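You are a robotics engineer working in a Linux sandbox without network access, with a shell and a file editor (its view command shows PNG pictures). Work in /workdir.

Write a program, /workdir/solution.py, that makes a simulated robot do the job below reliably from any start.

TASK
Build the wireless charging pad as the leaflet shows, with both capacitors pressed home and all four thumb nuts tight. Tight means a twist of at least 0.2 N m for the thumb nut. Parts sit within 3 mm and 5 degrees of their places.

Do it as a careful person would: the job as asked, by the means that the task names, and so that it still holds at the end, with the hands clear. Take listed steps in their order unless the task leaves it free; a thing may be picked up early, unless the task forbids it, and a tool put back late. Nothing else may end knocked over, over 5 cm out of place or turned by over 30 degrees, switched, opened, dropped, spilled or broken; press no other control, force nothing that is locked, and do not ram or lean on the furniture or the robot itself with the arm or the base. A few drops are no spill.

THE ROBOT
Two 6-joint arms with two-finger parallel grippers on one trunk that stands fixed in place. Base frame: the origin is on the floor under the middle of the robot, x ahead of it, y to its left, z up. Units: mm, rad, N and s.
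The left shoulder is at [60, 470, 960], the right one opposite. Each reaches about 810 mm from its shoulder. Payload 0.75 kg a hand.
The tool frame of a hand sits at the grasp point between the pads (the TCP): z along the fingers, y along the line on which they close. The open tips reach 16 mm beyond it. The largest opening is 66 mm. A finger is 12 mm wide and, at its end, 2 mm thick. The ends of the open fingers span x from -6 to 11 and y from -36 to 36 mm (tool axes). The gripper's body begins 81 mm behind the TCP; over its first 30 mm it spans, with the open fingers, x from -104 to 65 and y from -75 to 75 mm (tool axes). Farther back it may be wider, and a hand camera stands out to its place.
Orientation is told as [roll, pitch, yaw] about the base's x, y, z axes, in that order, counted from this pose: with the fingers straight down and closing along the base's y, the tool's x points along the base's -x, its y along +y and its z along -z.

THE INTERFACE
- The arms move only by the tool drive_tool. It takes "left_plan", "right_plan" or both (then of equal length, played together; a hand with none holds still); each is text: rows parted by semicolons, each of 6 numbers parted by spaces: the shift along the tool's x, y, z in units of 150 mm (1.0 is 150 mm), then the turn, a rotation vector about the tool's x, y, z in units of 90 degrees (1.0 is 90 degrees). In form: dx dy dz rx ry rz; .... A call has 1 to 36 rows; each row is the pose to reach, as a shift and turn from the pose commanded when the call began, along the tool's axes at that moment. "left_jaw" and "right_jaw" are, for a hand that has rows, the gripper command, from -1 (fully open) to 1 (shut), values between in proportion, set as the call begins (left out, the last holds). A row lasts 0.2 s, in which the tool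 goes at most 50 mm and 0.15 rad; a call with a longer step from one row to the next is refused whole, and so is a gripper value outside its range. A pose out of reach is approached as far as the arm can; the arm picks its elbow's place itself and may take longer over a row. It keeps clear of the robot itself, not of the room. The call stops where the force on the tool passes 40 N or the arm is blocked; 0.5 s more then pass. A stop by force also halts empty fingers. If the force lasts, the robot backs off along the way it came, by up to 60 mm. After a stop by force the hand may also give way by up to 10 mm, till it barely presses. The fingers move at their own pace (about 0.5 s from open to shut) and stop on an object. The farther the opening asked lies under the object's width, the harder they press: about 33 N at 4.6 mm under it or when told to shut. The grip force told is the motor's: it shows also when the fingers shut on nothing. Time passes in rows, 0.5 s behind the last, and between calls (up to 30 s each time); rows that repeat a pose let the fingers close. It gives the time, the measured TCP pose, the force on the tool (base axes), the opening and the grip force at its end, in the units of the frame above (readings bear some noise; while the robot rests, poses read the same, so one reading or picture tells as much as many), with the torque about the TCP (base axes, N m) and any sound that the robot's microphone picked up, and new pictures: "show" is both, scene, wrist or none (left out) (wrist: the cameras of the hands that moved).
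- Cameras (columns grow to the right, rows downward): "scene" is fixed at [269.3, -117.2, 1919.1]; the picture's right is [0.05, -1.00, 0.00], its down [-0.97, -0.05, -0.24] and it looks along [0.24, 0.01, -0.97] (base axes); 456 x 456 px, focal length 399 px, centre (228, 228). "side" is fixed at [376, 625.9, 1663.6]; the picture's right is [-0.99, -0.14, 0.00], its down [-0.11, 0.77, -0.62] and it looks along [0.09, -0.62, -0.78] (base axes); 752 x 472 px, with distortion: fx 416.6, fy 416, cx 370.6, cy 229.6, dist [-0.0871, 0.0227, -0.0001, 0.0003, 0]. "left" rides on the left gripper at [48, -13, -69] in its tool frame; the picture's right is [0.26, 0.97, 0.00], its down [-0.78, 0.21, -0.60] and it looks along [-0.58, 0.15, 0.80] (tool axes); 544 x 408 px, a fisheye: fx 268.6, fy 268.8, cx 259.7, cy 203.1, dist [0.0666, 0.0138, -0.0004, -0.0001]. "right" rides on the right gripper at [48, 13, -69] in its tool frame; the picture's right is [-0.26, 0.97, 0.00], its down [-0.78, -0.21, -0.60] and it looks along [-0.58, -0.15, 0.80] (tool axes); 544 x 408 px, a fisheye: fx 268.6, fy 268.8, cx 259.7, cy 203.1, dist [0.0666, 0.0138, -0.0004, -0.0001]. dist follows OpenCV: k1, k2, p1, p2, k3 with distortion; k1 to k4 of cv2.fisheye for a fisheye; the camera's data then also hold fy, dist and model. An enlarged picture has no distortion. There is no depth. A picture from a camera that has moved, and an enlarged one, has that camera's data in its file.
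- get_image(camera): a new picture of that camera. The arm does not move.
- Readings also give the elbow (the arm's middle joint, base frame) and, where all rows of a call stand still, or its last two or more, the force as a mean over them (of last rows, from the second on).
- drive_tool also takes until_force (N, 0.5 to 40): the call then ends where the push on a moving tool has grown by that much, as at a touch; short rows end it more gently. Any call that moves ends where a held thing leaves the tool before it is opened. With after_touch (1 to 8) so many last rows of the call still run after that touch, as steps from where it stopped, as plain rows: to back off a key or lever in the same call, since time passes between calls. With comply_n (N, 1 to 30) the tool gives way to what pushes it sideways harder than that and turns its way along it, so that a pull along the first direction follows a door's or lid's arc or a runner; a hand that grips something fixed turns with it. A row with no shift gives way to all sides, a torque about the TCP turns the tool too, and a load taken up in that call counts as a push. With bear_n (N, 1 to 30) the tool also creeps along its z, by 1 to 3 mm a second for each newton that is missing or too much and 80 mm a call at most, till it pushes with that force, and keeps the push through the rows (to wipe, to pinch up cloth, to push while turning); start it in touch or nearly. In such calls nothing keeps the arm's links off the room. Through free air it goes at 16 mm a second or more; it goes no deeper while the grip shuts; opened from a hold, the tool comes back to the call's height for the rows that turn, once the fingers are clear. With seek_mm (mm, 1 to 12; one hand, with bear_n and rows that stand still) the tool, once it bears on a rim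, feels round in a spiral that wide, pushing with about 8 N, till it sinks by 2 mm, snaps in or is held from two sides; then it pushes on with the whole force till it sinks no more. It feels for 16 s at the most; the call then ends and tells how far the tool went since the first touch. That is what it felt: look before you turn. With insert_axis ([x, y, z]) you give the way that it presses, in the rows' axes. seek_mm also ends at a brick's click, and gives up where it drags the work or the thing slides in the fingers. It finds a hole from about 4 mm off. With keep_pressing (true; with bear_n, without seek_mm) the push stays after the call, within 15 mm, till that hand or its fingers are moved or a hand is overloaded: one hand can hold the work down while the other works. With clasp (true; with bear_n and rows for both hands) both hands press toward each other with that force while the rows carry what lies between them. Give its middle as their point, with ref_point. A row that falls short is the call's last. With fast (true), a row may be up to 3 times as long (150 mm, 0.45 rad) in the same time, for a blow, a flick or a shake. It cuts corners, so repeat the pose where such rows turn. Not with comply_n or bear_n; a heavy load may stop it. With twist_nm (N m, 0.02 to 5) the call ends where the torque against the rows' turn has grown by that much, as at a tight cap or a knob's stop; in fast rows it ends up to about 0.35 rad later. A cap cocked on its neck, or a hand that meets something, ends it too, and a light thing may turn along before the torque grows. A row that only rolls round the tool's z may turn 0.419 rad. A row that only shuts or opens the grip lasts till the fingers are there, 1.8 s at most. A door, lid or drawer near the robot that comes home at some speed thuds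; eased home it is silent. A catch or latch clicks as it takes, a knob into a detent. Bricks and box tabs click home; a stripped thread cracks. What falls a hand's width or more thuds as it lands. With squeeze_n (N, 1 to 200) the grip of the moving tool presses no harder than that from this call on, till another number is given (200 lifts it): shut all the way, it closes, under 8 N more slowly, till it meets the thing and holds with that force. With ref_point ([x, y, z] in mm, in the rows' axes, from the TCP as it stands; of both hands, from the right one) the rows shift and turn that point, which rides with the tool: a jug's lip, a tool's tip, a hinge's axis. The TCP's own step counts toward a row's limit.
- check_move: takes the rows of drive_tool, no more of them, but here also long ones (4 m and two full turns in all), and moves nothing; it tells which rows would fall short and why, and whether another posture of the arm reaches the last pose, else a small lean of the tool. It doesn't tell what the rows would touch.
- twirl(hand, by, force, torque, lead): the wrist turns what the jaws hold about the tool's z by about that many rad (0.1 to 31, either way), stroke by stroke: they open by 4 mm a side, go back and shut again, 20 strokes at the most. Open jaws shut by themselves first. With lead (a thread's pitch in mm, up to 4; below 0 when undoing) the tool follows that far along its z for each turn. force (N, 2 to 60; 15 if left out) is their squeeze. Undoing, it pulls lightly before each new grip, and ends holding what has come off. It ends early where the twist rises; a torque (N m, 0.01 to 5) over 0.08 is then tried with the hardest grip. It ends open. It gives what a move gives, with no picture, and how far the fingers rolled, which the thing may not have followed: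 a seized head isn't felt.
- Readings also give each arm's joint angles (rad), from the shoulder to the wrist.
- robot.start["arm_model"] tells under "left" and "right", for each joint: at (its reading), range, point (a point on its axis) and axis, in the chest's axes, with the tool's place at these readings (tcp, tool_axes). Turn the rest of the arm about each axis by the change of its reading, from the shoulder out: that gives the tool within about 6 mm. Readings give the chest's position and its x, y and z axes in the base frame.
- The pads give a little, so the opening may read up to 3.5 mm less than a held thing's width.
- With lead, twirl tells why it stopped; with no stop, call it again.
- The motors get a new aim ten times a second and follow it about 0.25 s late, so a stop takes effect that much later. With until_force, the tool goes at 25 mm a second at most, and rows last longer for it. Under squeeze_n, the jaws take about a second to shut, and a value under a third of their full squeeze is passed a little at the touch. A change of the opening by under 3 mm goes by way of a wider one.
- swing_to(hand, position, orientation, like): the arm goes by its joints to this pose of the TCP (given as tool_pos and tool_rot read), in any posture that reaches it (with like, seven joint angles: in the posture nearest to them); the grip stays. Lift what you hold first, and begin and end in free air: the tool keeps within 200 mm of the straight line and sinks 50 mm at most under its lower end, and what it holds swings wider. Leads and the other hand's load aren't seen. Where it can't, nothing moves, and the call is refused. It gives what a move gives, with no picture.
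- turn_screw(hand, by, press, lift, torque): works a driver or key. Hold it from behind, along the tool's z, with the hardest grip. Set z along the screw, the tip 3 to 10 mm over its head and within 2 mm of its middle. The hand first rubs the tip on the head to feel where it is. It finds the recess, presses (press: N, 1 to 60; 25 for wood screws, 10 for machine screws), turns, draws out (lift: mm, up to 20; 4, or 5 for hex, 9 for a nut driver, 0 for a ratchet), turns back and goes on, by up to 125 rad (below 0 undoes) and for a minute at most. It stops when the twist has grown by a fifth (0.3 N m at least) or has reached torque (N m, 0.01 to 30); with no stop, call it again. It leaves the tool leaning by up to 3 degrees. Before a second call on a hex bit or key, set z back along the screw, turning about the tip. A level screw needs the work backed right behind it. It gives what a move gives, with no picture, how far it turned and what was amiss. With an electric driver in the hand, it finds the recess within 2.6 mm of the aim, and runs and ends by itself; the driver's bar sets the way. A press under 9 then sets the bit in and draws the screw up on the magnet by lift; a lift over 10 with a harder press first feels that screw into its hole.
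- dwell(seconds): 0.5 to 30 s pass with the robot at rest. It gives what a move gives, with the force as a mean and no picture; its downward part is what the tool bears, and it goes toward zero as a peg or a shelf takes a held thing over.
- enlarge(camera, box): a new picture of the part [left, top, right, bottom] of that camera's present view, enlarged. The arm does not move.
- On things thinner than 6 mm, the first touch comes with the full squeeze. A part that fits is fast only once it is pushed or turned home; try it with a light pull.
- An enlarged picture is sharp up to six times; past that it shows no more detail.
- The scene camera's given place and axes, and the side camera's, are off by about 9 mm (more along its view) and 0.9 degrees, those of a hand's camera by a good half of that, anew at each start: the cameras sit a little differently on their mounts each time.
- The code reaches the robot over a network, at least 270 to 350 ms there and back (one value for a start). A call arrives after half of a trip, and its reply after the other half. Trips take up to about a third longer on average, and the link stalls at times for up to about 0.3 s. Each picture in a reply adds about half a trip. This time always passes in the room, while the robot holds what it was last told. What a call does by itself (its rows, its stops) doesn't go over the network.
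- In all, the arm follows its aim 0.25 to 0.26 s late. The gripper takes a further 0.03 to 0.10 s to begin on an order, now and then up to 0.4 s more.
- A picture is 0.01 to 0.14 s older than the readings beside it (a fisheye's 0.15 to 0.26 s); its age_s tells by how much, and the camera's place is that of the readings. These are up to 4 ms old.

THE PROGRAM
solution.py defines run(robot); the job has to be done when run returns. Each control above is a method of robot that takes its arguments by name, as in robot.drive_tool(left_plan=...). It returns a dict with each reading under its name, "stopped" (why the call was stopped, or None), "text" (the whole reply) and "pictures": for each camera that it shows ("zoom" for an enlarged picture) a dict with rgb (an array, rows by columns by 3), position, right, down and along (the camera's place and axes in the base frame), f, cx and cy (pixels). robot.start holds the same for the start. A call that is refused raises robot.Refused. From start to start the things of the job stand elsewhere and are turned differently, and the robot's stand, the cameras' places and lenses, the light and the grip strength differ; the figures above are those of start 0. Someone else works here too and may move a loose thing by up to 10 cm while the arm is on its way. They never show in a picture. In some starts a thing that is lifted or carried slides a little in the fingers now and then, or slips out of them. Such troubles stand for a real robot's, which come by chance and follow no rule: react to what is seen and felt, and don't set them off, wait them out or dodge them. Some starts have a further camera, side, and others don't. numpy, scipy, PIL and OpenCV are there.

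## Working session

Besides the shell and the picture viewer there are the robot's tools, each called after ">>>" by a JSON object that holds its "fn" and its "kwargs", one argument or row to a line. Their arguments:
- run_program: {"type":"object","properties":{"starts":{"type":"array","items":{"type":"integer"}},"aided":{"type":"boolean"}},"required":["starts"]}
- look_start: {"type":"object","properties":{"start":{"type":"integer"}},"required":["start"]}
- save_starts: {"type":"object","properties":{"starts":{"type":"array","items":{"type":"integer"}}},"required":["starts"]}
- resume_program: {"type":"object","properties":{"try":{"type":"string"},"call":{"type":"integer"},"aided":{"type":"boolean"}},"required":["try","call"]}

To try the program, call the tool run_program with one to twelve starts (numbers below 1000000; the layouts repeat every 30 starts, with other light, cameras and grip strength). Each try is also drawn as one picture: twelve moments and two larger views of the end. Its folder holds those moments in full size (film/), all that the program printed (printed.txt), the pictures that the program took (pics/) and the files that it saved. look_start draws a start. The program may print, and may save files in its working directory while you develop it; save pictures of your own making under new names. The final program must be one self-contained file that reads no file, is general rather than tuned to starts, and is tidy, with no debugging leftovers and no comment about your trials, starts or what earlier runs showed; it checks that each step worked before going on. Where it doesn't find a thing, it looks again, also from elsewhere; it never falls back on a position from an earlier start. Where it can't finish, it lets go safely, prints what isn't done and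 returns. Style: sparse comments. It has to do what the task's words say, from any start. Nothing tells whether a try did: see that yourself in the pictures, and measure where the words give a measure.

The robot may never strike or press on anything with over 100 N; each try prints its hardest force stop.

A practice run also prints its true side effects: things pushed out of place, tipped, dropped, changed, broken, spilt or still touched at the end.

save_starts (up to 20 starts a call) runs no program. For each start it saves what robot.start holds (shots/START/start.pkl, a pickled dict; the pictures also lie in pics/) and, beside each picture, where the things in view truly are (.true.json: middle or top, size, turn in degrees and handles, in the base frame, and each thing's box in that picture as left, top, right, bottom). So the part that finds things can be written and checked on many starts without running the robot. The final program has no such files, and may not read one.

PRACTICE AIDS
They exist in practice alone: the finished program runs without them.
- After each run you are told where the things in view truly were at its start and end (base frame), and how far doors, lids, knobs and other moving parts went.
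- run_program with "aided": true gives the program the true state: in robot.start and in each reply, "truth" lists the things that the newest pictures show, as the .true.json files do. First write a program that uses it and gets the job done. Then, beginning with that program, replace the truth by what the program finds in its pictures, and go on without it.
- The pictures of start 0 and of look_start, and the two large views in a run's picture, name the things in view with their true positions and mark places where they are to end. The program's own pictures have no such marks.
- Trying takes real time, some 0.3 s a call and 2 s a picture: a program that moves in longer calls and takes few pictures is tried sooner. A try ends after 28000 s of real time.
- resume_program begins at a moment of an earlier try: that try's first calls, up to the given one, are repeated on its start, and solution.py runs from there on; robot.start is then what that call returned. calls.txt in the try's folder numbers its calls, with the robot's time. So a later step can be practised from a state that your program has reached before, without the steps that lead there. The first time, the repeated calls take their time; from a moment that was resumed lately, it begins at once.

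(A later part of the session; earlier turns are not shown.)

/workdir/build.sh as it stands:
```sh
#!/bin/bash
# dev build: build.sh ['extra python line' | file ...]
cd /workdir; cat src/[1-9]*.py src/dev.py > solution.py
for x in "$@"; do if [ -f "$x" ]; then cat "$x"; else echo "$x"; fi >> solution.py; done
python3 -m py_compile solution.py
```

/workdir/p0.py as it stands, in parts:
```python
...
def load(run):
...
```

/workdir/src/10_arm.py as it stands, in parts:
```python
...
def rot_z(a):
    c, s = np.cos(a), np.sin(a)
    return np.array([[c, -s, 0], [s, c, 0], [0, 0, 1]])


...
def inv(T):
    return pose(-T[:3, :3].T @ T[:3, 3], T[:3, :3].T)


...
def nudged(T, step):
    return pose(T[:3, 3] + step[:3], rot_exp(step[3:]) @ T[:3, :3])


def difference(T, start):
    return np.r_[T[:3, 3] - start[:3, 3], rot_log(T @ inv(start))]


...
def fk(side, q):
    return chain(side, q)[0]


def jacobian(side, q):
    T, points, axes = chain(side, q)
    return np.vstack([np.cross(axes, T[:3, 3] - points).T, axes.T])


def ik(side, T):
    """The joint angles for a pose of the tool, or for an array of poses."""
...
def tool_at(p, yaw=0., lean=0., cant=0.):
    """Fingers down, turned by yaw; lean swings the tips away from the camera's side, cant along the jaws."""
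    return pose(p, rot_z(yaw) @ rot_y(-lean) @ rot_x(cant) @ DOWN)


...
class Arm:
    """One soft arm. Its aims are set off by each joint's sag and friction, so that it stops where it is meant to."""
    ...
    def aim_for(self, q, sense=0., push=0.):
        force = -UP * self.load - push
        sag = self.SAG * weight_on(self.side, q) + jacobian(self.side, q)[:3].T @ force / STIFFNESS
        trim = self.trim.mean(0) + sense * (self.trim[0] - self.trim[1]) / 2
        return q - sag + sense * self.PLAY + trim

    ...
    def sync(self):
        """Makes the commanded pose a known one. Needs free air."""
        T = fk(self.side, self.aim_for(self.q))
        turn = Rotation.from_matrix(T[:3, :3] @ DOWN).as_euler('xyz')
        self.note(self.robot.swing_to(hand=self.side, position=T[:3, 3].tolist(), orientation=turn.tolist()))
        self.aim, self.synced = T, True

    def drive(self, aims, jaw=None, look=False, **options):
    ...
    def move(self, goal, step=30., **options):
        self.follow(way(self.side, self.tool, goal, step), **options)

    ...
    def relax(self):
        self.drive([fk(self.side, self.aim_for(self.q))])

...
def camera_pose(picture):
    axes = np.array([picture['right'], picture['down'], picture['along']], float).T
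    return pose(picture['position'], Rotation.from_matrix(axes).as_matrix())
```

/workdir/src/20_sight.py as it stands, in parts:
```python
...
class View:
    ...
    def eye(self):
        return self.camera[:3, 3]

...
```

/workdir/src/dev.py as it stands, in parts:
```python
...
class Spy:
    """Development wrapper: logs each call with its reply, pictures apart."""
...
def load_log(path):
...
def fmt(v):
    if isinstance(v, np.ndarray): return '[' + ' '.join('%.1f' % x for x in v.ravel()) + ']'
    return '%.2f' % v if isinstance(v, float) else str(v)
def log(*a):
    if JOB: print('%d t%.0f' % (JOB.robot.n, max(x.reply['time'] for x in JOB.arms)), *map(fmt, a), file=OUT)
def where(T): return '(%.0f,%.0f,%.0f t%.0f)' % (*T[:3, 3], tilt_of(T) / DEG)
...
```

>>> {"fn": "run_program", "kwargs": {
  "starts": [3,0]
}}

```text
start 3: the program ran to its end; ended at 183 s after 63 calls; force stops 0; side effects: none; picture: runs/015_start3/film.png
truly, at the start (base frame, mm): pad base middle [446.0, -54.0, 774.0], turned -93.0 degrees; ferrite bar middle [280.0, 403.0, 746.0], turned -79.0 degrees; ferrite bar middle [394.0, 302.0, 751.0], turned -5.0 degrees; ferrite bar middle [623.0, 181.0, 746.0], turned 0.0 degrees; ferrite bar middle [511.0, 381.0, 746.0], turned 162.0 degrees; ferrite bar middle [280.0, -123.0, 746.0], turned 88.0 degrees; ferrite bar middle [325.0, 251.0, 751.0], turned -153.0 degrees; copper coil middle [481.0, 160.0, 757.0], turned -90.0 degrees; clear cover middle [491.0, -325.0, 770.0], turned -90.0 degrees; spacer middle [441.0, -444.0, 765.0], turned -134.0 degrees; spacer middle [309.0, -261.0, 765.0], turned -72.0 degrees; spacer middle [349.0, -256.0, 765.0], turned 2.0 degrees; spacer middle [564.0, -206.0, 765.0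], turned 76.0 degrees; film capacitor middle [346.0, 407.0, 758.0], turned 77.0 degrees; film capacitor middle [653.0, 273.0, 758.0], turned 53.0 degrees; thumb nut middle [265.0, -491.0, 747.0], turned -5.0 degrees
truly, at the end (base frame, mm): pad base middle [446.0, -54.0, 774.0], turned -93.0 degrees; ferrite bar middle [280.0, 403.0, 746.0], turned -79.0 degrees; ferrite bar middle [394.0, 302.0, 751.0], turned -5.0 degrees; ferrite bar middle [623.0, 181.0, 746.0], turned 0.0 degrees; ferrite bar middle [511.0, 381.0, 746.0], turned 162.0 degrees; ferrite bar middle [280.0, -123.0, 746.0], turned 88.0 degrees; ferrite bar middle [325.0, 251.0, 751.0], turned -153.0 degrees; copper coil middle [481.0, 160.0, 757.0], turned -90.0 degrees; clear cover middle [491.0, -325.0, 770.0], turned -90.0 degrees; spacer middle [441.0, -444.0, 765.0], turned -134.0 degrees; spacer middle [309.0, -261.0, 765.0], turned -72.0 degrees; spacer middle [349.0, -256.0, 765.0], turned 2.0 degrees; spacer middle [564.0, -206.0, 765.0], turned 76.0 degrees; film capacitor middle [346.0, 407.0, 758.0], turned 77.0 degrees; film capacitor middle [653.0, 273.0, 758.0], turned 53.0 degrees; thumb nut middle [265.0, -491.0, 747.0], turned -5.0 degrees

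start 0: the program ran to its end; ended at 185 s after 63 calls; force stops 0; side effects: none; picture: runs/015_start0/film.png
truly, at the start (base frame, mm): pad base middle [600.0, -60.0, 774.0], turned -90.0 degrees; ferrite bar middle [557.0, 282.0, 751.0], turned 179.0 degrees; ferrite bar middle [474.0, 133.0, 751.0], turned 28.0 degrees; ferrite bar middle [730.0, 383.0, 746.0], turned -82.0 degrees; ferrite bar middle [401.0, 302.0, 746.0], turned -122.0 degrees; ferrite bar middle [573.0, 381.0, 746.0], turned 62.0 degrees; ferrite bar middle [411.0, -14.0, 746.0], turned 66.0 degrees; copper coil middle [637.0, 164.0, 757.0], turned -4.0 degrees; clear cover middle [641.0, -325.0, 770.0], turned -90.0 degrees; spacer middle [433.0, -94.0, 760.0], turned 159.0 degrees; spacer middle [501.0, -393.0, 765.0], turned -157.0 degrees; spacer middle [548.0, -177.0, 760.0], turned 69.0 degrees; spacer middle [533.0, -525.0, 760.0], turned -164.0 degrees; film capacitor middle [493.0, 328.0, 764.0], turned -77.0 degrees; film capacitor middle [648.0, 379.0, 758.0], turned -49.0 degrees; thumb nut middle [527.0, -272.0, 752.0], turned 39.0 degrees
truly, at the end (base frame, mm): pad base middle [600.0, -60.0, 774.0], turned -90.0 degrees; ferrite bar middle [557.0, 282.0, 751.0], turned 179.0 degrees; ferrite bar middle [474.0, 133.0, 751.0], turned 28.0 degrees; ferrite bar middle [730.0, 383.0, 746.0], turned -82.0 degrees; ferrite bar middle [401.0, 302.0, 746.0], turned -122.0 degrees; ferrite bar middle [573.0, 381.0, 746.0], turned 62.0 degrees; ferrite bar middle [411.0, -14.0, 746.0], turned 66.0 degrees; copper coil middle [637.0, 164.0, 757.0], turned -4.0 degrees; clear cover middle [641.0, -325.0, 770.0], turned -90.0 degrees; spacer middle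 [433.0, -94.0, 760.0], turned 159.0 degrees; spacer middle [501.0, -393.0, 765.0], turned -157.0 degrees; spacer middle [548.0, -177.0, 760.0], turned 69.0 degrees; spacer middle [533.0, -525.0, 760.0], turned -164.0 degrees; film capacitor middle [493.0, 328.0, 764.0], turned -77.0 degrees; film capacitor middle [648.0, 379.0, 758.0], turned -49.0 degrees; thumb nut middle [527.0, -272.0, 752.0], turned 39.0 degrees
```

```bash
cd /workdir; cat > t.py <<'E'
exec(open('/workdir/p0.py').read())
for run in ('015_start3','015_start0'):
    q,out,m=pickle.load(open(f'runs/{run}/exp.pkl','rb')); print(run,q); last=None
    for tag,d,cam,read,ja in out:
        x=ik('left',cam@inv(m))-q
        if tag=='far': continue
        if run[-1]=='3' or tag in ('plus','minus','creep'): print('\n'+tag if tag!=last else '',fmt(x*1000),end='')
        last=tag
    print()
E
python3 t.py
```

```text
015_start3 [-0.94 -0.65  0.74  0.04  1.35 -0.45]

hold [1.3 22.8 11.0 -0.4 -1.7 -5.9] [1.3 22.8 11.0 -0.4 -1.8 -5.8] [1.3 22.7 10.8 -0.4 -1.6 -5.5]
plus [5.4 38.8 16.6 -1.6 0.9 3.5] [4.7 39.7 17.3 1.4 2.7 4.7] [6.0 41.0 15.3 -0.8 1.0 6.6] [4.0 39.0 7.5 -0.8 -0.3 3.2] [6.0 38.7 12.3 -1.1 0.8 6.3] [6.0 37.8 18.9 -0.6 -1.8 7.7] [6.6 38.7 16.8 -0.1 2.1 7.5]
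minus [-3.2 8.8 15.9 -1.2 -1.4 -3.1] [-4.7 8.7 2.4 -3.1 0.0 -5.8] [-2.7 12.0 4.5 -0.5 2.4 -5.3] [-5.0 12.4 -4.0 -2.4 2.0 -3.7] [-4.9 11.8 5.8 -0.2 -0.3 -3.6] [-4.0 17.4 -8.3 -5.6 8.0 -1.8] [-7.0 7.4 5.3 -1.3 -3.3 -10.9]
slow [-5.2 7.7 10.6 -2.8 -4.9 -5.4] [-6.5 11.5 2.4 0.9 0.8 -7.2] [-6.5 9.8 0.8 -2.4 -2.4 -3.3] [-5.9 9.1 3.8 -2.4 -0.6 -4.3] [-5.3 12.7 1.4 -2.9 3.2 -4.0] [-5.8 8.7 6.0 -2.8 -2.1 -5.6]
creep [-3.9 10.4 9.7 -2.4 -4.2 -4.0] [-3.5 11.3 9.3 -2.4 -2.8 -3.8] [-1.4 10.6 14.0 -2.5 -5.8 -2.4] [-0.9 18.2 13.7 1.4 9.6 -2.1] [-0.6 19.2 12.2 1.4 8.6 -1.8] [1.9 20.3 11.6 1.7 1.8 0.0] [1.8 18.4 18.8 1.8 5.8 -0.2] [2.8 21.4 13.9 1.8 5.5 0.8] [2.9 20.0 17.7 8.8 4.2 0.4] [3.5 20.3 18.4 9.1 7.0 0.9] [4.9 20.9 19.9 9.4 4.2 2.1] [6.7 22.5 20.7 8.9 6.3 3.9] [7.9 24.7 19.8 9.2 8.7 5.9] [9.2 24.0 22.9 9.4 5.9 7.0] [9.6 24.6 23.4 9.4 6.1 7.3] [10.3 33.9 20.7 13.8 22.0 8.1]
dither [0.9 23.0 14.7 -2.9 -0.7 2.3] [-0.0 23.3 11.3 -0.4 -4.5 0.9] [0.7 27.4 5.6 0.1 -0.3 -0.6] [1.5 24.2 6.6 -1.3 -1.1 3.9] [1.1 24.9 8.5 -2.1 -1.9 3.8] [0.3 23.7 5.3 -0.0 -0.6 2.9]
back [5.7 41.1 8.5 -2.7 1.2 10.8] [5.6 40.8 17.3 1.8 1.0 9.1] [3.7 40.5 15.7 0.6 0.8 4.9] [7.2 40.5 14.0 -2.4 -0.4 7.1] [5.7 41.8 11.9 0.0 -0.3 5.2]
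long [5.3 41.0 7.5 -0.0 3.2 5.1] [4.8 38.9 7.5 0.3 2.4 4.8] [4.4 37.3 7.1 -0.1 1.5 4.8] [4.1 36.7 5.0 -0.2 2.4 4.5] [3.4 36.5 2.6 0.3 3.6 3.9] [3.4 34.9 3.7 -0.0 2.6 4.0]
015_start0 [-0.94 -0.64  0.74  0.04  1.35 -0.45]

plus [2.2 38.5 25.3 3.9 -4.9 2.6] [2.2 41.9 13.1 1.1 4.3 4.5] [5.9 39.0 19.3 -1.5 0.4 6.9] [1.8 35.0 20.0 2.8 -5.6 1.9] [3.2 48.2 2.0 1.7 11.3 4.6] [3.8 31.3 24.3 2.2 -5.0 8.3] [4.4 40.1 13.7 -4.0 4.4 8.6]
minus [-1.3 11.0 -5.3 -5.6 5.9 -1.6] [-1.9 11.7 -1.6 -6.1 -0.5 -3.5] [-2.9 19.4 -5.6 -1.3 4.9 -7.1] [-1.7 9.3 5.4 -1.6 -5.6 -2.7] [-2.9 12.7 2.4 -4.8 6.0 -4.2] [-3.1 9.5 -2.5 -5.4 4.1 -7.9] [-2.5 11.2 1.8 -3.6 -5.8 -2.1]
creep [-2.9 10.3 6.3 -6.9 -3.3 -4.0] [-2.6 17.5 9.3 -2.8 7.2 -3.7] [-2.2 18.4 8.1 -2.7 4.9 -3.7] [-0.8 18.4 7.9 -3.0 3.9 -3.2] [-0.4 18.0 9.6 3.8 4.1 -3.4] [0.8 19.0 19.4 3.7 -0.8 -2.7] [3.3 18.6 26.8 4.6 0.8 5.4] [3.3 18.6 27.1 6.5 0.7 5.3] [4.8 19.0 27.2 6.9 -1.0 5.3] [4.8 20.6 26.6 8.7 9.9 5.4] [5.6 21.5 25.9 8.7 6.4 6.0] [5.6 21.8 29.0 8.8 12.6 6.0] [7.8 23.9 27.2 8.7 11.5 7.3] [10.0 25.2 26.1 8.7 10.5 9.7] [10.7 29.3 24.6 15.7 17.0 10.4] [10.9 30.1 23.3 15.9 16.1 10.6]
```

```bash
cd /workdir; cat > t.py <<'E'
exec(open('/workdir/p0.py').read())
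for run in ('015_start3','015_start0'):
    q,out,m=pickle.load(open(f'runs/{run}/exp.pkl','rb')); print(run,q); last=None; T0=fk('left',q); R=rot_z(q[0])
    for tag,d,cam,read,ja in out:
        x=difference(cam@inv(m),T0); x=np.r_[x[:3]@R,x[3:]@R*1000]
        if tag=='far': continue
        if run[-1]=='3' or tag in ('plus','creep','long'): print('\n'+tag if tag!=last else '',fmt(x),end='')
        last=tag
    print()
print(jacobian('left',q)[:3].T@R)
L=load_log('runs/015_start3/log.pkl'); print({k:v for k,v in L[8]['r']['pictures']['left'].items() if k!='rgb'}); print(L[8]['r']['text'][:300]); print([e['r']['left_joint angles'] for e in L[25:41]])
E
python3 t.py; sed -n 28,30p runs/015_start3/calls.txt | cut -c1-400
```

```text
015_start3 [-0.94 -0.65  0.74  0.04  1.35 -0.45]

hold [-3.4 0.6 -16.4 -1.1 31.9 7.2] [-3.4 0.6 -16.4 -1.0 31.8 7.0] [-3.4 0.6 -16.3 -1.0 31.7 6.7]
plus [-6.4 2.7 -27.2 -1.4 56.4 2.1] [-7.0 2.9 -27.9 1.7 60.0 -0.0] [-6.2 3.2 -28.0 -0.3 57.5 -0.4] [-3.9 2.1 -24.4 -0.6 46.3 0.9] [-5.3 3.2 -25.8 -0.6 52.0 -0.1] [-6.3 3.3 -27.3 0.0 55.2 -1.7] [-6.6 3.7 -27.2 0.5 57.9 -0.8]
minus [-3.8 -2.0 -10.0 -1.5 23.1 -0.1] [-0.9 -3.3 -5.8 -3.8 11.0 1.3] [-2.1 -1.7 -8.3 -1.1 18.7 2.6] [-0.0 -3.3 -5.8 -2.7 10.2 -1.0] [-1.8 -2.8 -8.5 -0.6 17.2 -1.3] [-0.5 -3.4 -7.4 -5.7 17.0 -1.3] [-0.9 -4.2 -5.8 -2.6 8.9 3.8]
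slow [-1.8 -3.5 -7.7 -3.4 13.2 0.2] [-1.2 -3.5 -7.3 0.1 14.4 0.6] [-0.1 -4.2 -5.8 -2.8 8.2 -3.1] [-1.1 -3.8 -6.4 -2.9 12.1 -1.5] [-1.5 -3.6 -7.7 -3.3 17.1 -0.8] [-1.3 -3.8 -6.8 -3.4 12.4 0.0]
creep [-1.9 -2.7 -9.0 -2.9 15.8 0.2] [-2.1 -2.5 -9.3 -2.8 17.7 0.4] [-2.6 -1.3 -10.4 -2.8 18.7 1.0] [-6.0 -0.2 -14.9 1.3 41.4 1.4] [-5.5 -0.0 -14.9 1.3 39.9 1.5] [-4.1 1.4 -15.2 1.6 33.7 1.8] [-6.5 1.3 -16.5 1.7 43.1 2.0] [-5.4 1.9 -16.6 1.9 40.7 2.0] [-6.0 3.3 -16.9 8.7 41.8 1.6] [-6.8 3.7 -17.4 9.0 45.7 1.9] [-6.6 4.6 -18.1 9.4 45.1 1.8] [-7.4 5.5 -19.3 9.1 49.8 2.0] [-7.8 6.2 -20.3 9.6 53.5 1.4] [-8.0 7.0 -20.9 9.8 53.2 1.4] [-8.1 7.2 -21.3 9.8 54.4 1.5] [-11.3 8.5 -25.8 14.1 77.1 1.6]
dither [-4.5 -0.1 -17.7 -2.6 37.1 -1.1] [-2.9 -0.1 -16.7 -0.4 30.1 -1.1] [-2.7 0.4 -17.3 0.0 32.7 1.2] [-2.6 0.6 -15.8 -0.9 29.9 -2.3] [-2.9 0.2 -16.8 -1.7 31.8 -2.6] [-2.3 0.2 -15.1 0.3 28.6 -2.6]
back [-4.6 2.7 -26.0 -1.7 51.2 -4.7] [-6.7 3.5 -28.5 2.5 59.5 -3.7] [-6.2 2.2 -27.9 1.0 57.1 -1.2] [-5.6 3.6 -27.3 -1.9 54.3 0.4] [-5.2 3.2 -27.4 0.4 53.6 0.5]
long [-4.7 3.0 -25.6 0.3 51.9 0.3] [-4.4 2.8 -24.4 0.7 48.9 0.1] [-4.0 2.5 -23.4 0.3 46.0 -0.2] [-3.7 2.3 -22.4 0.2 44.3 -0.2] [-3.3 2.0 -21.5 0.6 42.8 -0.3] [-3.3 1.9 -21.0 0.4 41.3 -0.5]
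015_start0 [-0.94 -0.64  0.74  0.04  1.35 -0.45]

plus [-7.3 2.0 -29.6 4.1 59.0 -1.2] [-6.4 1.5 -27.9 1.5 59.5 -2.1] [-6.9 3.0 -28.2 -1.0 59.0 -0.7] [-5.6 1.5 -26.0 2.8 49.6 -0.7] [-5.5 2.2 -28.1 2.1 61.6 -1.1] [-6.5 2.5 -25.3 2.9 51.0 -5.0] [-6.5 1.7 -27.1 -3.2 58.6 -3.4]
creep [-1.3 -3.0 -7.9 -7.3 13.1 1.7] [-4.4 -2.0 -13.0 -3.1 33.8 1.7] [-3.7 -1.8 -13.1 -3.0 31.2 1.9] [-3.5 -1.0 -13.1 -3.3 30.2 2.9] [-3.9 0.5 -13.3 3.4 31.5 2.8] [-5.4 1.1 -16.9 3.3 37.5 2.9] [-7.5 2.7 -19.0 5.0 46.5 -2.6] [-7.5 3.1 -19.1 7.0 46.6 -2.7] [-7.3 4.1 -19.3 7.3 45.5 -1.3] [-9.4 4.4 -20.1 9.1 57.3 -1.2] [-8.6 4.9 -20.4 9.1 54.2 -1.1] [-10.6 4.9 -21.6 9.2 63.7 -0.8] [-10.1 6.1 -22.2 9.2 63.0 -0.1] [-9.7 7.3 -22.6 9.3 62.3 -0.2] [-11.0 9.1 -24.4 16.3 71.5 -0.7] [-10.5 9.2 -24.4 16.4 70.2 -0.7]
long [-7.9 2.5 -25.8 2.3 51.9 -2.2] [-7.2 2.1 -24.6 1.9 48.9 -1.8] [-6.8 2.0 -23.4 1.8 45.8 -1.6] [-6.5 1.8 -22.4 1.7 43.4 -1.8] [-6.1 1.5 -21.4 1.4 41.7 -2.1] [-5.7 1.5 -20.5 1.7 39.4 -2.1]
[[  -8.53  568.17    0.  ]
 [ -43.66   -0.   -568.17]
 [-227.28    0.   -323.57]
 [   0.83  194.55    8.49]
 [-198.13    1.94  -24.95]
 [   0.     -0.      0.  ]]
{'position': array([347.7,  37.5, 955.5]), 'right': array([ 0.24,  0.97, -0.01]), 'down': array([ 0.73, -0.17,  0.66]), 'along': array([ 0.64, -0.17, -0.75]), 'f': 268.6, 'cx': 259.7, 'cy': 203.1, 'fy': 268.8, 'dist': array([ 0.07,  0.01, -0.  , -0.  ]), 'model': 'fisheye', 'age_s': 0.174}
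time: 17.4
left_tool_pos: [401.2, 23.5, 888.6]
left_tool_rot: [0.01, -0.08, -0.503]
left_wrist_force: [0.2, 2.0, -3.0]
left_mean force: [0.27, 0.43, -3.24]
left_moment: [0.01, -0.06, -0.11]
left_gripper_width: 66.0
left_grip_force: 0.1
left_joint angles: [0.934, 0.771, 0.0, 0.951, -0.044, 1.351, 0.4
[[0.944, 0.738, 0.0, 0.944, -0.04, 1.347, 0.45], [0.942, 0.74, 0.0, 0.946, -0.04, 1.346, 0.449], [0.942, 0.742, 0.0, 0.948, -0.04, 1.347, 0.449], [0.941, 0.742, 0.0, 0.949, -0.04, 1.344, 0.447], [0.941, 0.749, 0.0, 0.951, -0.045, 1.36, 0.447], [0.939, 0.749, 0.0, 0.951, -0.045, 1.358, 0.447], [0.937, 0.749, 0.0, 0.951, -0.045, 1.351, 0.445], [0.937, 0.749, 0.0, 0.955, -0.045, 1.356, 0.445], [0.935, 0.75, 0.0, 0.955, -0.045, 1.354, 0.445], [0.935, 0.75, 0.0, 0.955, -0.052, 1.354, 0.445], [0.935, 0.75, 0.0, 0.955, -0.052, 1.356, 0.445], [0.934, 0.75, 0.0, 0.956, -0.052, 1.354, 0.443], [0.932, 0.752, 0.0, 0.958, -0.052, 1.356, 0.442], [0.93, 0.754, 0.0, 0.958, -0.052, 1.358, 0.44], [0.93, 0.754, 0.0, 0.96, -0.052, 1.356, 0.438], [0.93, 0.756, 0.0, 0.96, -0.052, 1.356, 0.438]]
28 87.8 s drive_tool
29 89.4 s drive_tool
30 91.0 s drive_tool
```

```bash
cd /workdir; cat > e10.py <<'E'
def run(robot):
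    robot=Spy(robot); a=Arm(robot,'left'); a.sync(); T=tool_at((400,20,900),-.5,.1); a.move(T); q=ik('left',T); q=a.aim_for(q); out=[]
    rng=np.random.default_rng(1)
    def go(tag,Q):
        try: a.drive([fk('left',x) for x in Q],look=True); out.append((tag,Q[-1]-q,a.picture and camera_pose(a.picture),a.read,a.reply['left_joint angles']))
        except Trouble as t: print(tag,t); a.sync()
    P=Arm.PLAY; A=np.array([6,14,10,7,7,7])/1000
    V={'v1':[P*2.2*(-1)**(j//2)*(1-j/20) for j in range(21)],
       'v2':[P*2*(-1)**j*(1-j/12) for j in range(13)],
       'v3':[A*1.8*(-1)**j*(1-j/12) for j in range(13)],
       'v4':[A*(-1)**j*m for j,m in enumerate(np.r_[np.linspace(1.8,1,12),0])],
       'v5':[A*(-1)**(j//2)*m for j,m in enumerate(np.r_[np.linspace(1.6,.7,12),0])],
       'v6':[A*(-1)**j*m for j,m in enumerate(np.r_[np.linspace(1.8,.8,24),0])]}
    for tag,v in V.items():
        for k in range(8): go(tag,[q+np.where(rng.random(6)<.5,1,-1)*(P+.008)]*4+[q+d for d in v])
    for m in (1.2,1.8):
        for k in range(6): go('probe%.1f'%m,[q+A*m*(-1)**(j+k) for j in range(10)]+[q])
    pickle.dump((q,out,a.told_mount),open('exp.pkl','wb'))
E
./build.sh e10.py
```

```text
(no output)
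```

>>> {"fn": "run_program", "kwargs": {
  "starts": [3,0,7]
}}

```text
start 3: the program ran to its end; ended at 310 s after 62 calls; force stops 0; side effects: none; picture: runs/016_start3/film.png
truly, at the start (base frame, mm): pad base middle [446.0, -54.0, 774.0], turned -93.0 degrees; ferrite bar middle [280.0, 403.0, 746.0], turned -79.0 degrees; ferrite bar middle [394.0, 302.0, 751.0], turned -5.0 degrees; ferrite bar middle [623.0, 181.0, 746.0], turned 0.0 degrees; ferrite bar middle [511.0, 381.0, 746.0], turned 162.0 degrees; ferrite bar middle [280.0, -123.0, 746.0], turned 88.0 degrees; ferrite bar middle [325.0, 251.0, 751.0], turned -153.0 degrees; copper coil middle [481.0, 160.0, 757.0], turned -90.0 degrees; clear cover middle [491.0, -325.0, 770.0], turned -90.0 degrees; spacer middle [441.0, -444.0, 765.0], turned -134.0 degrees; spacer middle [309.0, -261.0, 765.0], turned -72.0 degrees; spacer middle [349.0, -256.0, 765.0], turned 2.0 degrees; spacer middle [564.0, -206.0, 765.0], turned 76.0 degrees; film capacitor middle [346.0, 407.0, 758.0], turned 77.0 degrees; film capacitor middle [653.0, 273.0, 758.0], turned 53.0 degrees; thumb nut middle [265.0, -491.0, 747.0], turned -5.0 degrees
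truly, at the end (base frame, mm): pad base middle [446.0, -54.0, 774.0], turned -93.0 degrees; ferrite bar middle [280.0, 403.0, 746.0], turned -79.0 degrees; ferrite bar middle [394.0, 302.0, 751.0], turned -5.0 degrees; ferrite bar middle [623.0, 181.0, 746.0], turned 0.0 degrees; ferrite bar middle [511.0, 381.0, 746.0], turned 162.0 degrees; ferrite bar middle [280.0, -123.0, 746.0], turned 88.0 degrees; ferrite bar middle [325.0, 251.0, 751.0], turned -153.0 degrees; copper coil middle [481.0, 160.0, 757.0], turned -90.0 degrees; clear cover middle [491.0, -325.0, 770.0], turned -90.0 degrees; spacer middle [441.0, -444.0, 765.0], turned -134.0 degrees; spacer middle [309.0, -261.0, 765.0], turned -72.0 degrees; spacer middle [349.0, -256.0, 765.0], turned 2.0 degrees; spacer middle [564.0, -206.0, 765.0], turned 76.0 degrees; film capacitor middle [346.0, 407.0, 758.0], turned 77.0 degrees; film capacitor middle [653.0, 273.0, 758.0], turned 53.0 degrees; thumb nut middle [265.0, -491.0, 747.0], turned -5.0 degrees

start 0: the program ran to its end; ended at 312 s after 62 calls; force stops 0; side effects: none; picture: runs/016_start0/film.png
truly, at the start (base frame, mm): pad base middle [600.0, -60.0, 774.0], turned -90.0 degrees; ferrite bar middle [557.0, 282.0, 751.0], turned 179.0 degrees; ferrite bar middle [474.0, 133.0, 751.0], turned 28.0 degrees; ferrite bar middle [730.0, 383.0, 746.0], turned -82.0 degrees; ferrite bar middle [401.0, 302.0, 746.0], turned -122.0 degrees; ferrite bar middle [573.0, 381.0, 746.0], turned 62.0 degrees; ferrite bar middle [411.0, -14.0, 746.0], turned 66.0 degrees; copper coil middle [637.0, 164.0, 757.0], turned -4.0 degrees; clear cover middle [641.0, -325.0, 770.0], turned -90.0 degrees; spacer middle [433.0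, -94.0, 760.0], turned 159.0 degrees; spacer middle [501.0, -393.0, 765.0], turned -157.0 degrees; spacer middle [548.0, -177.0, 760.0], turned 69.0 degrees; spacer middle [533.0, -525.0, 760.0], turned -164.0 degrees; film capacitor middle [493.0, 328.0, 764.0], turned -77.0 degrees; film capacitor middle [648.0, 379.0, 758.0], turned -49.0 degrees; thumb nut middle [527.0, -272.0, 752.0], turned 39.0 degrees
truly, at the end (base frame, mm): pad base middle [600.0, -60.0, 774.0], turned -90.0 degrees; ferrite bar middle [557.0, 282.0, 751.0], turned 179.0 degrees; ferrite bar middle [474.0, 133.0, 751.0], turned 28.0 degrees; ferrite bar middle [730.0, 383.0, 746.0], turned -82.0 degrees; ferrite bar middle [401.0, 302.0, 746.0], turned -122.0 degrees; ferrite bar middle [573.0, 381.0, 746.0], turned 62.0 degrees; ferrite bar middle [411.0, -14.0, 746.0], turned 66.0 degrees; copper coil middle [637.0, 164.0, 757.0], turned -4.0 degrees; clear cover middle [641.0, -325.0, 770.0], turned -90.0 degrees; spacer middle [433.0, -94.0, 760.0], turned 159.0 degrees; spacer middle [501.0, -393.0, 765.0], turned -157.0 degrees; spacer middle [548.0, -177.0, 760.0], turned 69.0 degrees; spacer middle [533.0, -525.0, 760.0], turned -164.0 degrees; film capacitor middle [493.0, 328.0, 764.0], turned -77.0 degrees; film capacitor middle [648.0, 379.0, 758.0], turned -49.0 degrees; thumb nut middle [527.0, -272.0, 752.0], turned 39.0 degrees

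start 7: the program ran to its end; ended at 307 s after 62 calls; force stops 0; side effects: none; picture: runs/016_start7/film.png
truly, at the start (base frame, mm): pad base middle [477.0, -6.0, 774.0], turned -89.0 degrees; ferrite bar middle [304.0, 290.0, 746.0], turned 92.0 degrees; ferrite bar middle [392.0, 461.0, 746.0], turned 126.0 degrees; ferrite bar middle [401.0, 251.0, 751.0], turned 147.0 degrees; ferrite bar middle [584.0, 429.0, 746.0], turned 18.0 degrees; ferrite bar middle [399.0, 337.0, 751.0], turned 176.0 degrees; ferrite bar middle [391.0, 191.0, 751.0], turned 140.0 degrees; copper coil middle [531.0, 210.0, 757.0], turned -90.0 degrees; clear cover middle [541.0, -275.0, 770.0], turned -90.0 degrees; spacer middle [540.0, -473.0, 760.0], turned -139.0 degrees; spacer middle [450.0, -128.0, 760.0], turned 120.0 degrees; spacer middle [317.0, -391.0, 760.0], turned 117.0 degrees; spacer middle [297.0, -318.0, 760.0], turned -165.0 degrees; film capacitor middle [671.0, 290.0, 758.0], turned 109.0 degrees; film capacitor middle [496.0, 368.0, 764.0], turned -17.0 degrees; thumb nut middle [303.0, -219.0, 747.0], turned -121.0 degrees
truly, at the end (base frame, mm): pad base middle [477.0, -6.0, 774.0], turned -89.0 degrees; ferrite bar middle [304.0, 290.0, 746.0], turned 92.0 degrees; ferrite bar middle [392.0, 461.0, 746.0], turned 126.0 degrees; ferrite bar middle [401.0, 251.0, 751.0], turned 147.0 degrees; ferrite bar middle [584.0, 429.0, 746.0], turned 18.0 degrees; ferrite bar middle [399.0, 337.0, 751.0], turned 176.0 degrees; ferrite bar middle [391.0, 191.0, 751.0], turned 140.0 degrees; copper coil middle [531.0, 210.0, 757.0], turned -90.0 degrees; clear cover middle [541.0, -275.0, 770.0], turned -90.0 degrees; spacer middle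 [540.0, -473.0, 760.0], turned -139.0 degrees; spacer middle [450.0, -128.0, 760.0], turned 120.0 degrees; spacer middle [317.0, -391.0, 760.0], turned 117.0 degrees; spacer middle [297.0, -318.0, 760.0], turned -165.0 degrees; film capacitor middle [671.0, 290.0, 758.0], turned 109.0 degrees; film capacitor middle [496.0, 368.0, 764.0], turned -17.0 degrees; thumb nut middle [303.0, -219.0, 747.0], turned -121.0 degrees
```

```bash
cd /workdir; cat > t.py <<'E'
exec(open('/workdir/p0.py').read())
for run in sorted(glob.glob('runs/016*')):
    q,out,m=pickle.load(open(f'{run}/exp.pkl','rb')); print(run); T0=fk('left',q); R=rot_z(q[0]); G={}
    for tag,d,cam,read,ja in out:
        x=difference(cam@inv(m),T0); G.setdefault(tag,[]).append(np.r_[x[:3]@R,x[3:]@R*1000])
    for t,X in G.items():
        X=np.array(X)
        if t[0]=='p': print(t,'half swing',fmt((X[::2].mean(0)-X[1::2].mean(0))/2),'mean',fmt(X.mean(0)))
        else: print(t,'std',X.std(0,ddof=1),'mean',fmt(X.mean(0)))
E
python3 t.py
```

```text
runs/016_start0
v1 std [1.42 1.09 2.86 1.15 6.17 1.23] mean [-3.9 -0.4 -17.5 -1.1 35.9 1.3]
v2 std [1.44 1.44 3.3  0.91 7.57 1.8 ] mean [-3.5 0.0 -16.4 -1.3 33.9 0.0]
v3 std [1.32 1.18 2.91 1.19 5.22 1.25] mean [-4.2 -0.2 -17.4 -0.9 36.6 0.2]
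v4 std [1.02 1.33 2.27 1.48 1.93 1.11] mean [-3.9 -0.6 -16.9 -2.4 34.9 0.5]
v5 std [1.27 0.29 1.74 0.86 4.36 1.61] mean [-3.6 -0.3 -17.4 -2.6 34.5 1.3]
v6 std [1.37 0.89 1.58 1.56 5.43 0.88] mean [-3.8 -0.3 -15.1 -2.4 32.6 0.2]
probe1.2 half swing [0.0 0.0 0.7 -1.5 -0.2 -0.0] mean [-4.7 -0.3 -17.7 -1.2 38.2 0.7]
probe1.8 half swing [0.8 -0.9 1.0 -0.2 -5.1 0.7] mean [-3.8 0.4 -16.5 -2.0 33.9 1.8]
runs/016_start3
v1 std [0.91 0.58 1.39 1.75 4.56 1.69] mean [-3.7 -0.6 -16.7 -2.3 33.8 0.3]
v2 std [0.79 1.99 1.9  1.89 4.55 4.01] mean [-3.8 -0.3 -17.4 -1.1 36.1 -0.2]
v3 std [1.01 1.14 2.42 1.94 5.48 1.9 ] mean [-3.4 -0.7 -16.8 -1.5 33.1 0.1]
v4 std [0.89 1.21 1.6  1.71 4.41 2.05] mean [-3.6 -0.6 -16.5 -2.9 33.4 -0.1]
v5 std [1.03 0.43 0.95 1.67 3.75 1.33] mean [-3.1 -0.4 -16.6 -2.8 31.8 0.5]
v6 std [0.76 0.97 2.02 0.86 5.42 1.51] mean [-3.2 -0.1 -16.5 -2.9 32.5 -0.4]
probe1.2 half swing [-0.1 -0.2 0.2 -0.6 0.5 0.1] mean [-3.8 -0.7 -15.4 -1.6 33.4 0.4]
probe1.8 half swing [0.3 -0.4 1.4 -2.4 -2.4 0.2] mean [-4.2 -0.6 -16.5 -2.9 35.0 0.4]
runs/016_start7
v1 std [0.92 1.16 1.75 1.17 3.8  1.68] mean [-3.7 -0.2 -16.4 -0.6 33.1 0.9]
v2 std [1.38 1.64 2.91 1.62 6.68 2.98] mean [-3.6 -1.1 -15.8 -1.8 34.0 1.4]
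v3 std [0.62 1.37 2.44 1.8  4.59 2.61] mean [-3.8 -0.6 -17.0 -1.6 34.2 -0.4]
v4 std [0.83 1.17 2.89 0.69 4.2  2.1 ] mean [-3.8 -0.0 -15.4 -1.2 31.9 1.4]
v5 std [1.14 0.93 2.31 1.54 5.12 1.28] mean [-3.7 -0.5 -16.9 -3.4 34.2 0.9]
v6 std [0.99 0.72 2.88 1.08 5.35 2.12] mean [-3.4 -0.7 -15.6 -2.1 31.2 1.0]
probe1.2 half swing [0.1 -0.5 0.0 -1.5 -1.1 0.6] mean [-5.1 -0.1 -16.3 -0.4 34.5 2.4]
probe1.8 half swing [0.7 -0.6 0.9 -2.7 -5.4 0.8] mean [-4.6 -0.7 -16.3 -1.1 34.9 0.0]
```

```bash
cd /workdir; cat > e10.py <<'E'
def run(robot):
    robot=Spy(robot); a=Arm(robot,'left'); a.sync(); T=tool_at((400,20,860),-.5,.1); a.move(T,look=True); out=[]
    def go(tag,Q):
        a.drive([fk('left',x) for x in Q],look=True); out.append((tag,Q[-1]-q,a.picture and camera_pose(a.picture),a.read,a.reply['left_joint angles']))
    I=np.eye(6)/1000
    for j,start,step,n in ((1,8,1.5,12),(2,5,1.5,12),(4,0,1.5,12),(0,2,1,8),(3,0,1.5,8)):
        q=a.aim_for(a.q); go('rest',[q])
        for k in range(n): go('j%d'%j,[q+I[j]*(start+step*k)])
    q=a.aim_for(a.q); go('rest',[q])
    for k in range(10): go('j1 swing',[q+I[1]*(-1)**k*20*s for s in (.6,.8,.9,1)])
    pickle.dump((q,out,a.told_mount),open('exp.pkl','wb'))
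E
./build.sh e10.py
```

```text
(no output)
```

>>> {"fn": "run_program", "kwargs": {
  "starts": [3,0]
}}

```text
start 3: the program ran to its end; ended at 120 s after 70 calls; force stops 0; side effects: none; picture: runs/017_start3/film.png
truly, at the start (base frame, mm): pad base middle [446.0, -54.0, 774.0], turned -93.0 degrees; ferrite bar middle [280.0, 403.0, 746.0], turned -79.0 degrees; ferrite bar middle [394.0, 302.0, 751.0], turned -5.0 degrees; ferrite bar middle [623.0, 181.0, 746.0], turned 0.0 degrees; ferrite bar middle [511.0, 381.0, 746.0], turned 162.0 degrees; ferrite bar middle [280.0, -123.0, 746.0], turned 88.0 degrees; ferrite bar middle [325.0, 251.0, 751.0], turned -153.0 degrees; copper coil middle [481.0, 160.0, 757.0], turned -90.0 degrees; clear cover middle [491.0, -325.0, 770.0], turned -90.0 degrees; spacer middle [441.0, -444.0, 765.0], turned -134.0 degrees; spacer middle [309.0, -261.0, 765.0], turned -72.0 degrees; spacer middle [349.0, -256.0, 765.0], turned 2.0 degrees; spacer middle [564.0, -206.0, 765.0], turned 76.0 degrees; film capacitor middle [346.0, 407.0, 758.0], turned 77.0 degrees; film capacitor middle [653.0, 273.0, 758.0], turned 53.0 degrees; thumb nut middle [265.0, -491.0, 747.0], turned -5.0 degrees
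truly, at the end (base frame, mm): pad base middle [446.0, -54.0, 774.0], turned -93.0 degrees; ferrite bar middle [280.0, 403.0, 746.0], turned -79.0 degrees; ferrite bar middle [394.0, 302.0, 751.0], turned -5.0 degrees; ferrite bar middle [623.0, 181.0, 746.0], turned 0.0 degrees; ferrite bar middle [511.0, 381.0, 746.0], turned 162.0 degrees; ferrite bar middle [280.0, -123.0, 746.0], turned 88.0 degrees; ferrite bar middle [325.0, 251.0, 751.0], turned -153.0 degrees; copper coil middle [481.0, 160.0, 757.0], turned -90.0 degrees; clear cover middle [491.0, -325.0, 770.0], turned -90.0 degrees; spacer middle [441.0, -444.0, 765.0], turned -134.0 degrees; spacer middle [309.0, -261.0, 765.0], turned -72.0 degrees; spacer middle [349.0, -256.0, 765.0], turned 2.0 degrees; spacer middle [564.0, -206.0, 765.0], turned 76.0 degrees; film capacitor middle [346.0, 407.0, 758.0], turned 77.0 degrees; film capacitor middle [653.0, 273.0, 758.0], turned 53.0 degrees; thumb nut middle [265.0, -491.0, 747.0], turned -5.0 degrees

start 0: the program ran to its end; ended at 122 s after 70 calls; force stops 0; side effects: none; picture: runs/017_start0/film.png
truly, at the start (base frame, mm): pad base middle [600.0, -60.0, 774.0], turned -90.0 degrees; ferrite bar middle [557.0, 282.0, 751.0], turned 179.0 degrees; ferrite bar middle [474.0, 133.0, 751.0], turned 28.0 degrees; ferrite bar middle [730.0, 383.0, 746.0], turned -82.0 degrees; ferrite bar middle [401.0, 302.0, 746.0], turned -122.0 degrees; ferrite bar middle [573.0, 381.0, 746.0], turned 62.0 degrees; ferrite bar middle [411.0, -14.0, 746.0], turned 66.0 degrees; copper coil middle [637.0, 164.0, 757.0], turned -4.0 degrees; clear cover middle [641.0, -325.0, 770.0], turned -90.0 degrees; spacer middle [433.0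, -94.0, 760.0], turned 159.0 degrees; spacer middle [501.0, -393.0, 765.0], turned -157.0 degrees; spacer middle [548.0, -177.0, 760.0], turned 69.0 degrees; spacer middle [533.0, -525.0, 760.0], turned -164.0 degrees; film capacitor middle [493.0, 328.0, 764.0], turned -77.0 degrees; film capacitor middle [648.0, 379.0, 758.0], turned -49.0 degrees; thumb nut middle [527.0, -272.0, 752.0], turned 39.0 degrees
truly, at the end (base frame, mm): pad base middle [600.0, -60.0, 774.0], turned -90.0 degrees; ferrite bar middle [557.0, 282.0, 751.0], turned 179.0 degrees; ferrite bar middle [474.0, 133.0, 751.0], turned 28.0 degrees; ferrite bar middle [730.0, 383.0, 746.0], turned -82.0 degrees; ferrite bar middle [401.0, 302.0, 746.0], turned -122.0 degrees; ferrite bar middle [573.0, 381.0, 746.0], turned 62.0 degrees; ferrite bar middle [411.0, -14.0, 746.0], turned 66.0 degrees; copper coil middle [637.0, 164.0, 757.0], turned -4.0 degrees; clear cover middle [641.0, -325.0, 770.0], turned -90.0 degrees; spacer middle [433.0, -94.0, 760.0], turned 159.0 degrees; spacer middle [501.0, -393.0, 765.0], turned -157.0 degrees; spacer middle [548.0, -177.0, 760.0], turned 69.0 degrees; spacer middle [533.0, -525.0, 760.0], turned -164.0 degrees; film capacitor middle [493.0, 328.0, 764.0], turned -77.0 degrees; film capacitor middle [648.0, 379.0, 758.0], turned -49.0 degrees; thumb nut middle [527.0, -272.0, 752.0], turned 39.0 degrees
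```

```bash
cd /workdir; cat > t.py <<'E'
exec(open('/workdir/p0.py').read())
for run in sorted(glob.glob('runs/017*')):
    q,out,m=pickle.load(open(f'{run}/exp.pkl','rb')); print(run); G={}
    for tag,d,cam,read,ja in out:
        x=ik('left',cam@inv(m)); j=np.delete(ja,2)*[-1,1,1,-1,1,-1]
        if tag=='rest': x0,j0=x,j; continue
        G.setdefault(tag,[]).append(np.r_[x-x0,j-j0]*1000)
    for t,X in G.items():
        X=np.array(X); print(t)
        for k in range(5):
            if np.abs(X[:,k]).max()>1.2: print('   q%d'%k,' '.join('%5.1f'%v for v in X[:,k]),' | ',' '.join('%3.0f'%v for v in X[:,6+k]))
E
python3 t.py
```

```text
runs/017_start0
j1
   q1  -1.4  -1.4  -0.6  -0.5  -0.1   0.2   2.9   3.4   4.5  13.4  14.0  13.6  |    0   0   0   0   0   0   4   4   6  14  14  14
   q2   6.1   6.8   5.6   5.7   5.3   5.3   6.5   5.7   4.6  -0.3  -1.6  -0.5  |    3   5   3   3   3   3   3   3   3  -2  -4  -4
   q3  -0.1  -2.0  -2.1  -2.1  -2.2  -0.0  -1.7  -1.9  -1.8  -1.8  -1.7  -1.4  |    0  -3  -3  -3  -3   0  -2  -2  -2  -2  -2  -2
   q4 -11.7  -1.7  -3.8  -4.6  -4.5  -6.7  -5.3  -6.3  -8.0   4.3   3.5  -0.4  |  -11   0  -4  -4  -4  -6  -4  -6  -7   5   3   1
j2
   q1  -0.1  -0.2   0.9  -0.1  -1.5  -0.0   0.1  -0.3  -0.7   0.1  -0.1  -0.6  |    0   0   0   0   0   0   0   0   0   0   0   0
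   q2  -0.5  -0.0   0.6   3.0   6.7   4.9   5.3   8.5   9.9  10.9  11.4  13.6  |    0   0   2   2   4   6   6   7   9  11  11  14
   q3  -0.2  -0.2   0.1   2.1   2.1   0.2   0.1   0.2   0.2  -1.7  -1.8  -1.8  |    0   0   0   2   2   0   0   0   0  -1  -1  -3
   q4  -7.7  -7.8  -8.9  -7.1  -9.7  -4.3  -5.0  -7.9  -8.4  -1.7  -1.8  -4.3  |   -8  -8 -10  -7  -8  -5  -5  -7  -8  -1  -1  -5
j4
   q2  -1.5  -2.2  -3.8  -2.4  -1.3  -1.0  -1.8  -3.1  -3.1  -4.0  -3.8  -4.4  |   -1  -3  -3  -1  -1   0  -1  -1  -1  -3  -3  -3
   q3  -0.0  -0.1   0.1   0.3   0.2   0.2   2.3   2.4   2.4   2.4   2.3   2.3  |    0   0   0   0   0   0   2   2   2   2   2   2
   q4   0.3   0.2   0.9  -4.1  -5.1  -5.0   6.9   7.2   6.6   6.9   6.7   6.9  |    0   0   0  -5  -5  -5   7   7   7   7   7   7
j0
   q0  -0.1   0.1  -0.2  -0.0   0.1   0.9   1.3   4.3  |    0   0   0   0   2   2   2   5
   q2  -1.4  -1.2  -1.0  -1.2  -2.4  -2.5  -4.4  -4.3  |   -2  -2  -3  -3  -3  -3  -3  -5
   q4   0.5   0.9  -1.0  -1.1   1.3   1.2   1.9   3.2  |    0   2   0   0   2   2   2   4
j3
   q1   0.3  -1.2   0.3   0.1   0.1  -0.2  -0.3  -1.3  |    0   0   0   0   0   0   0   0
   q2  -0.1   2.6  -0.8  -1.2  -1.5  -1.4  -1.5  -0.1  |    0   0   0   0  -2  -2  -2  -2
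   q3  -0.0  -0.1   4.5   4.7   4.7   4.8   4.9   9.7  |    0   0   5   5   5   5   5  10
   q4   0.1   4.5   5.8   5.8   5.8   5.3   5.4   1.4  |    0   5   5   5   5   5   5   2
j1 swing
   q1   6.8  -2.2   6.3  -4.5  -1.3  -5.2  -2.2  -6.9   3.6 -10.9  |    7  -2   5  -6  -2  -7  -2  -9   3 -11
   q2   1.3  -1.0   1.9  -0.3   3.4   2.7  11.3   7.6   9.0   7.4  |    0  -2   0  -2   2   3   8   8   7   5
   q3   2.3   1.4   0.4   0.7   1.6   0.1   2.8   1.1   2.1   0.7  |    2   0   0   0   2   0   2   0   2   0
   q4   3.5   8.0   2.3   7.4  -5.1   3.7 -10.9   5.0  -2.3   1.5  |    3   7   1   8  -6   1 -11   3  -2   1
runs/017_start3
j1
   q1  -0.4   0.2   0.9   1.2   0.5   4.4   5.1   5.6   6.1   5.3   8.2   9.1  |    0   0   0   0   0   3   5   5   5   5   9   9
   q2   4.8   3.3   2.9   2.7   4.8   2.7   1.3   0.5   0.4   2.5   2.6   1.9  |    6   4   4   4   4   2   2   0   0   0   2   2
   q3  -1.3  -1.4  -1.2  -1.3  -1.3  -1.1  -1.0  -0.9  -0.9  -0.6  -0.3  -0.3  |   -1  -1  -1  -1  -1  -1  -1  -1  -1  -1  -1  -1
   q4  -2.1  -1.6  -6.8  -6.5 -11.7   2.6   1.9  -2.5  -2.4  -8.2  -1.2  -6.2  |   -2  -2  -7  -7 -13   3   1  -4  -4  -9   0  -6
j2
   q1   0.4   0.2   0.1  -0.1  -0.9  -0.8  -0.8  -0.3  -0.5  -0.9  -1.5  -2.3  |    0   0   0   0  -2  -2  -2  -2  -2  -2  -2  -2
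   q2   2.2   2.9   7.3   8.1   8.5   7.5   7.8   6.8   7.5  13.3  16.7  20.6  |    2   2   7   9   9   7   7   7   9  12  16  19
   q3   0.1   0.2   0.4   0.5  -1.3  -1.4  -1.3  -1.3  -1.4  -1.5  -1.8  -3.0  |    0   0   0   0  -1  -1  -1  -1  -1  -1  -1  -3
   q4  -9.0  -9.0 -12.4 -12.5   4.8   4.3   2.5  -3.8  -3.8  -8.1 -12.0  -2.4  |   -9  -9 -13 -14   3   3   1  -6  -6  -9 -13  -2
j4
   q2  -0.0  -0.0  -0.5  -1.2  -0.9   5.1   5.3   4.1   3.6   2.1   2.2   1.6  |    0   0   0   0   0   7   5   5   4   4   4   2
   q4   0.1   0.2   0.5   0.4   0.4   3.9  10.9  11.2  11.0   9.5  14.3  14.2  |    0   0   0   0   0   1  10  10  10   8  14  14
j0
   q0   0.1  -0.1   0.2   0.5   0.8   0.9   1.3   1.2  |    0   0   0   2   2   2   2   2
   q1  -0.0  -1.0  -1.4  -1.2  -1.2  -1.3  -1.5  -2.0  |    0  -2  -2  -2  -2  -2  -2  -2
   q4   0.1   0.6  -0.2   2.6   2.9   2.9   2.9   2.4  |    0   0   0   1   3   3   3   1
j3
   q1  -0.2  -0.6  -0.3  -1.0  -2.0  -2.3  -2.3  -2.6  |    0  -1  -1  -1  -1  -1  -1  -1
   q2  -0.5  -0.2  -1.1  -1.6  -0.7  -0.6  -0.6  -0.2  |    0   0  -2  -2  -2  -2  -2  -2
   q3   0.0   0.1   0.1  -0.0   7.2   7.2   7.3   7.4  |    0   0   0   0   7   7   7   7
   q4  -0.9  -1.2  -0.9   1.9  -1.2  -1.2  -2.2  -2.4  |   -1  -1  -1   0  -1  -1  -3  -3
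j1 swing
   q1   4.2  -5.4   1.5  -2.1  -1.3  -8.6   0.1  -6.3  -0.9  -6.0  |    3  -7   0  -2  -2  -9   0  -7   0  -7
   q2   2.0  -0.5   1.8   3.0   2.7   3.8   6.4   3.3   6.1   4.4  |    2   0   2   2   2   4   5   5   5   5
   q3  -0.7  -0.1   1.2   1.8   0.0   2.0  -1.0   0.0  -0.7   0.0  |    0   0   2   2   0   2  -2   0   0   0
   q4   1.2   2.6  -3.6   7.4  -5.0  -0.1  -0.9   0.9  -4.4   5.9  |    1   1  -4   7  -6   0   0   0  -4   5
```

```bash
cd /workdir; cat > e10.py <<'E'
def run(robot):
    robot=Spy(robot); a=Arm(robot,'left'); a.sync(); T=tool_at((400,20,860),-.5,.1); a.move(T,look=True); out=[]; a.relax(); A=a.aim; R=rot_z(a.q[0])
    def at(r=0,t=0,z=0,roll=0,pitch=0,yaw=0): return nudged(A,np.r_[R@(r,t,z),R@(roll,pitch,yaw)/1000])
    def go(tag,x,P):
        a.drive(P,look=True); out.append((tag,x,camera_pose(a.picture),a.reply['left_mean force']))
    go('rest',0,[A])
    for p in [*range(2,27,2),*range(24,-1,-2)]: go('pitch',p,[at(pitch=p)])
    for p in [*range(1,11),*range(9,-1,-1)]: go('radial',p*.4,[at(r=p*.4)])
    for p in range(1,11): go('z',-p*1.5,[at(z=-p*1.5)])
    for k in range(6): go('same',k,[at(z=20)]*3+[at(z=20-5*j) for j in range(1,8)])
    pickle.dump((A,out,a.told_mount),open('exp.pkl','wb'))
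E
./build.sh e10.py
```

```text
(no output)
```

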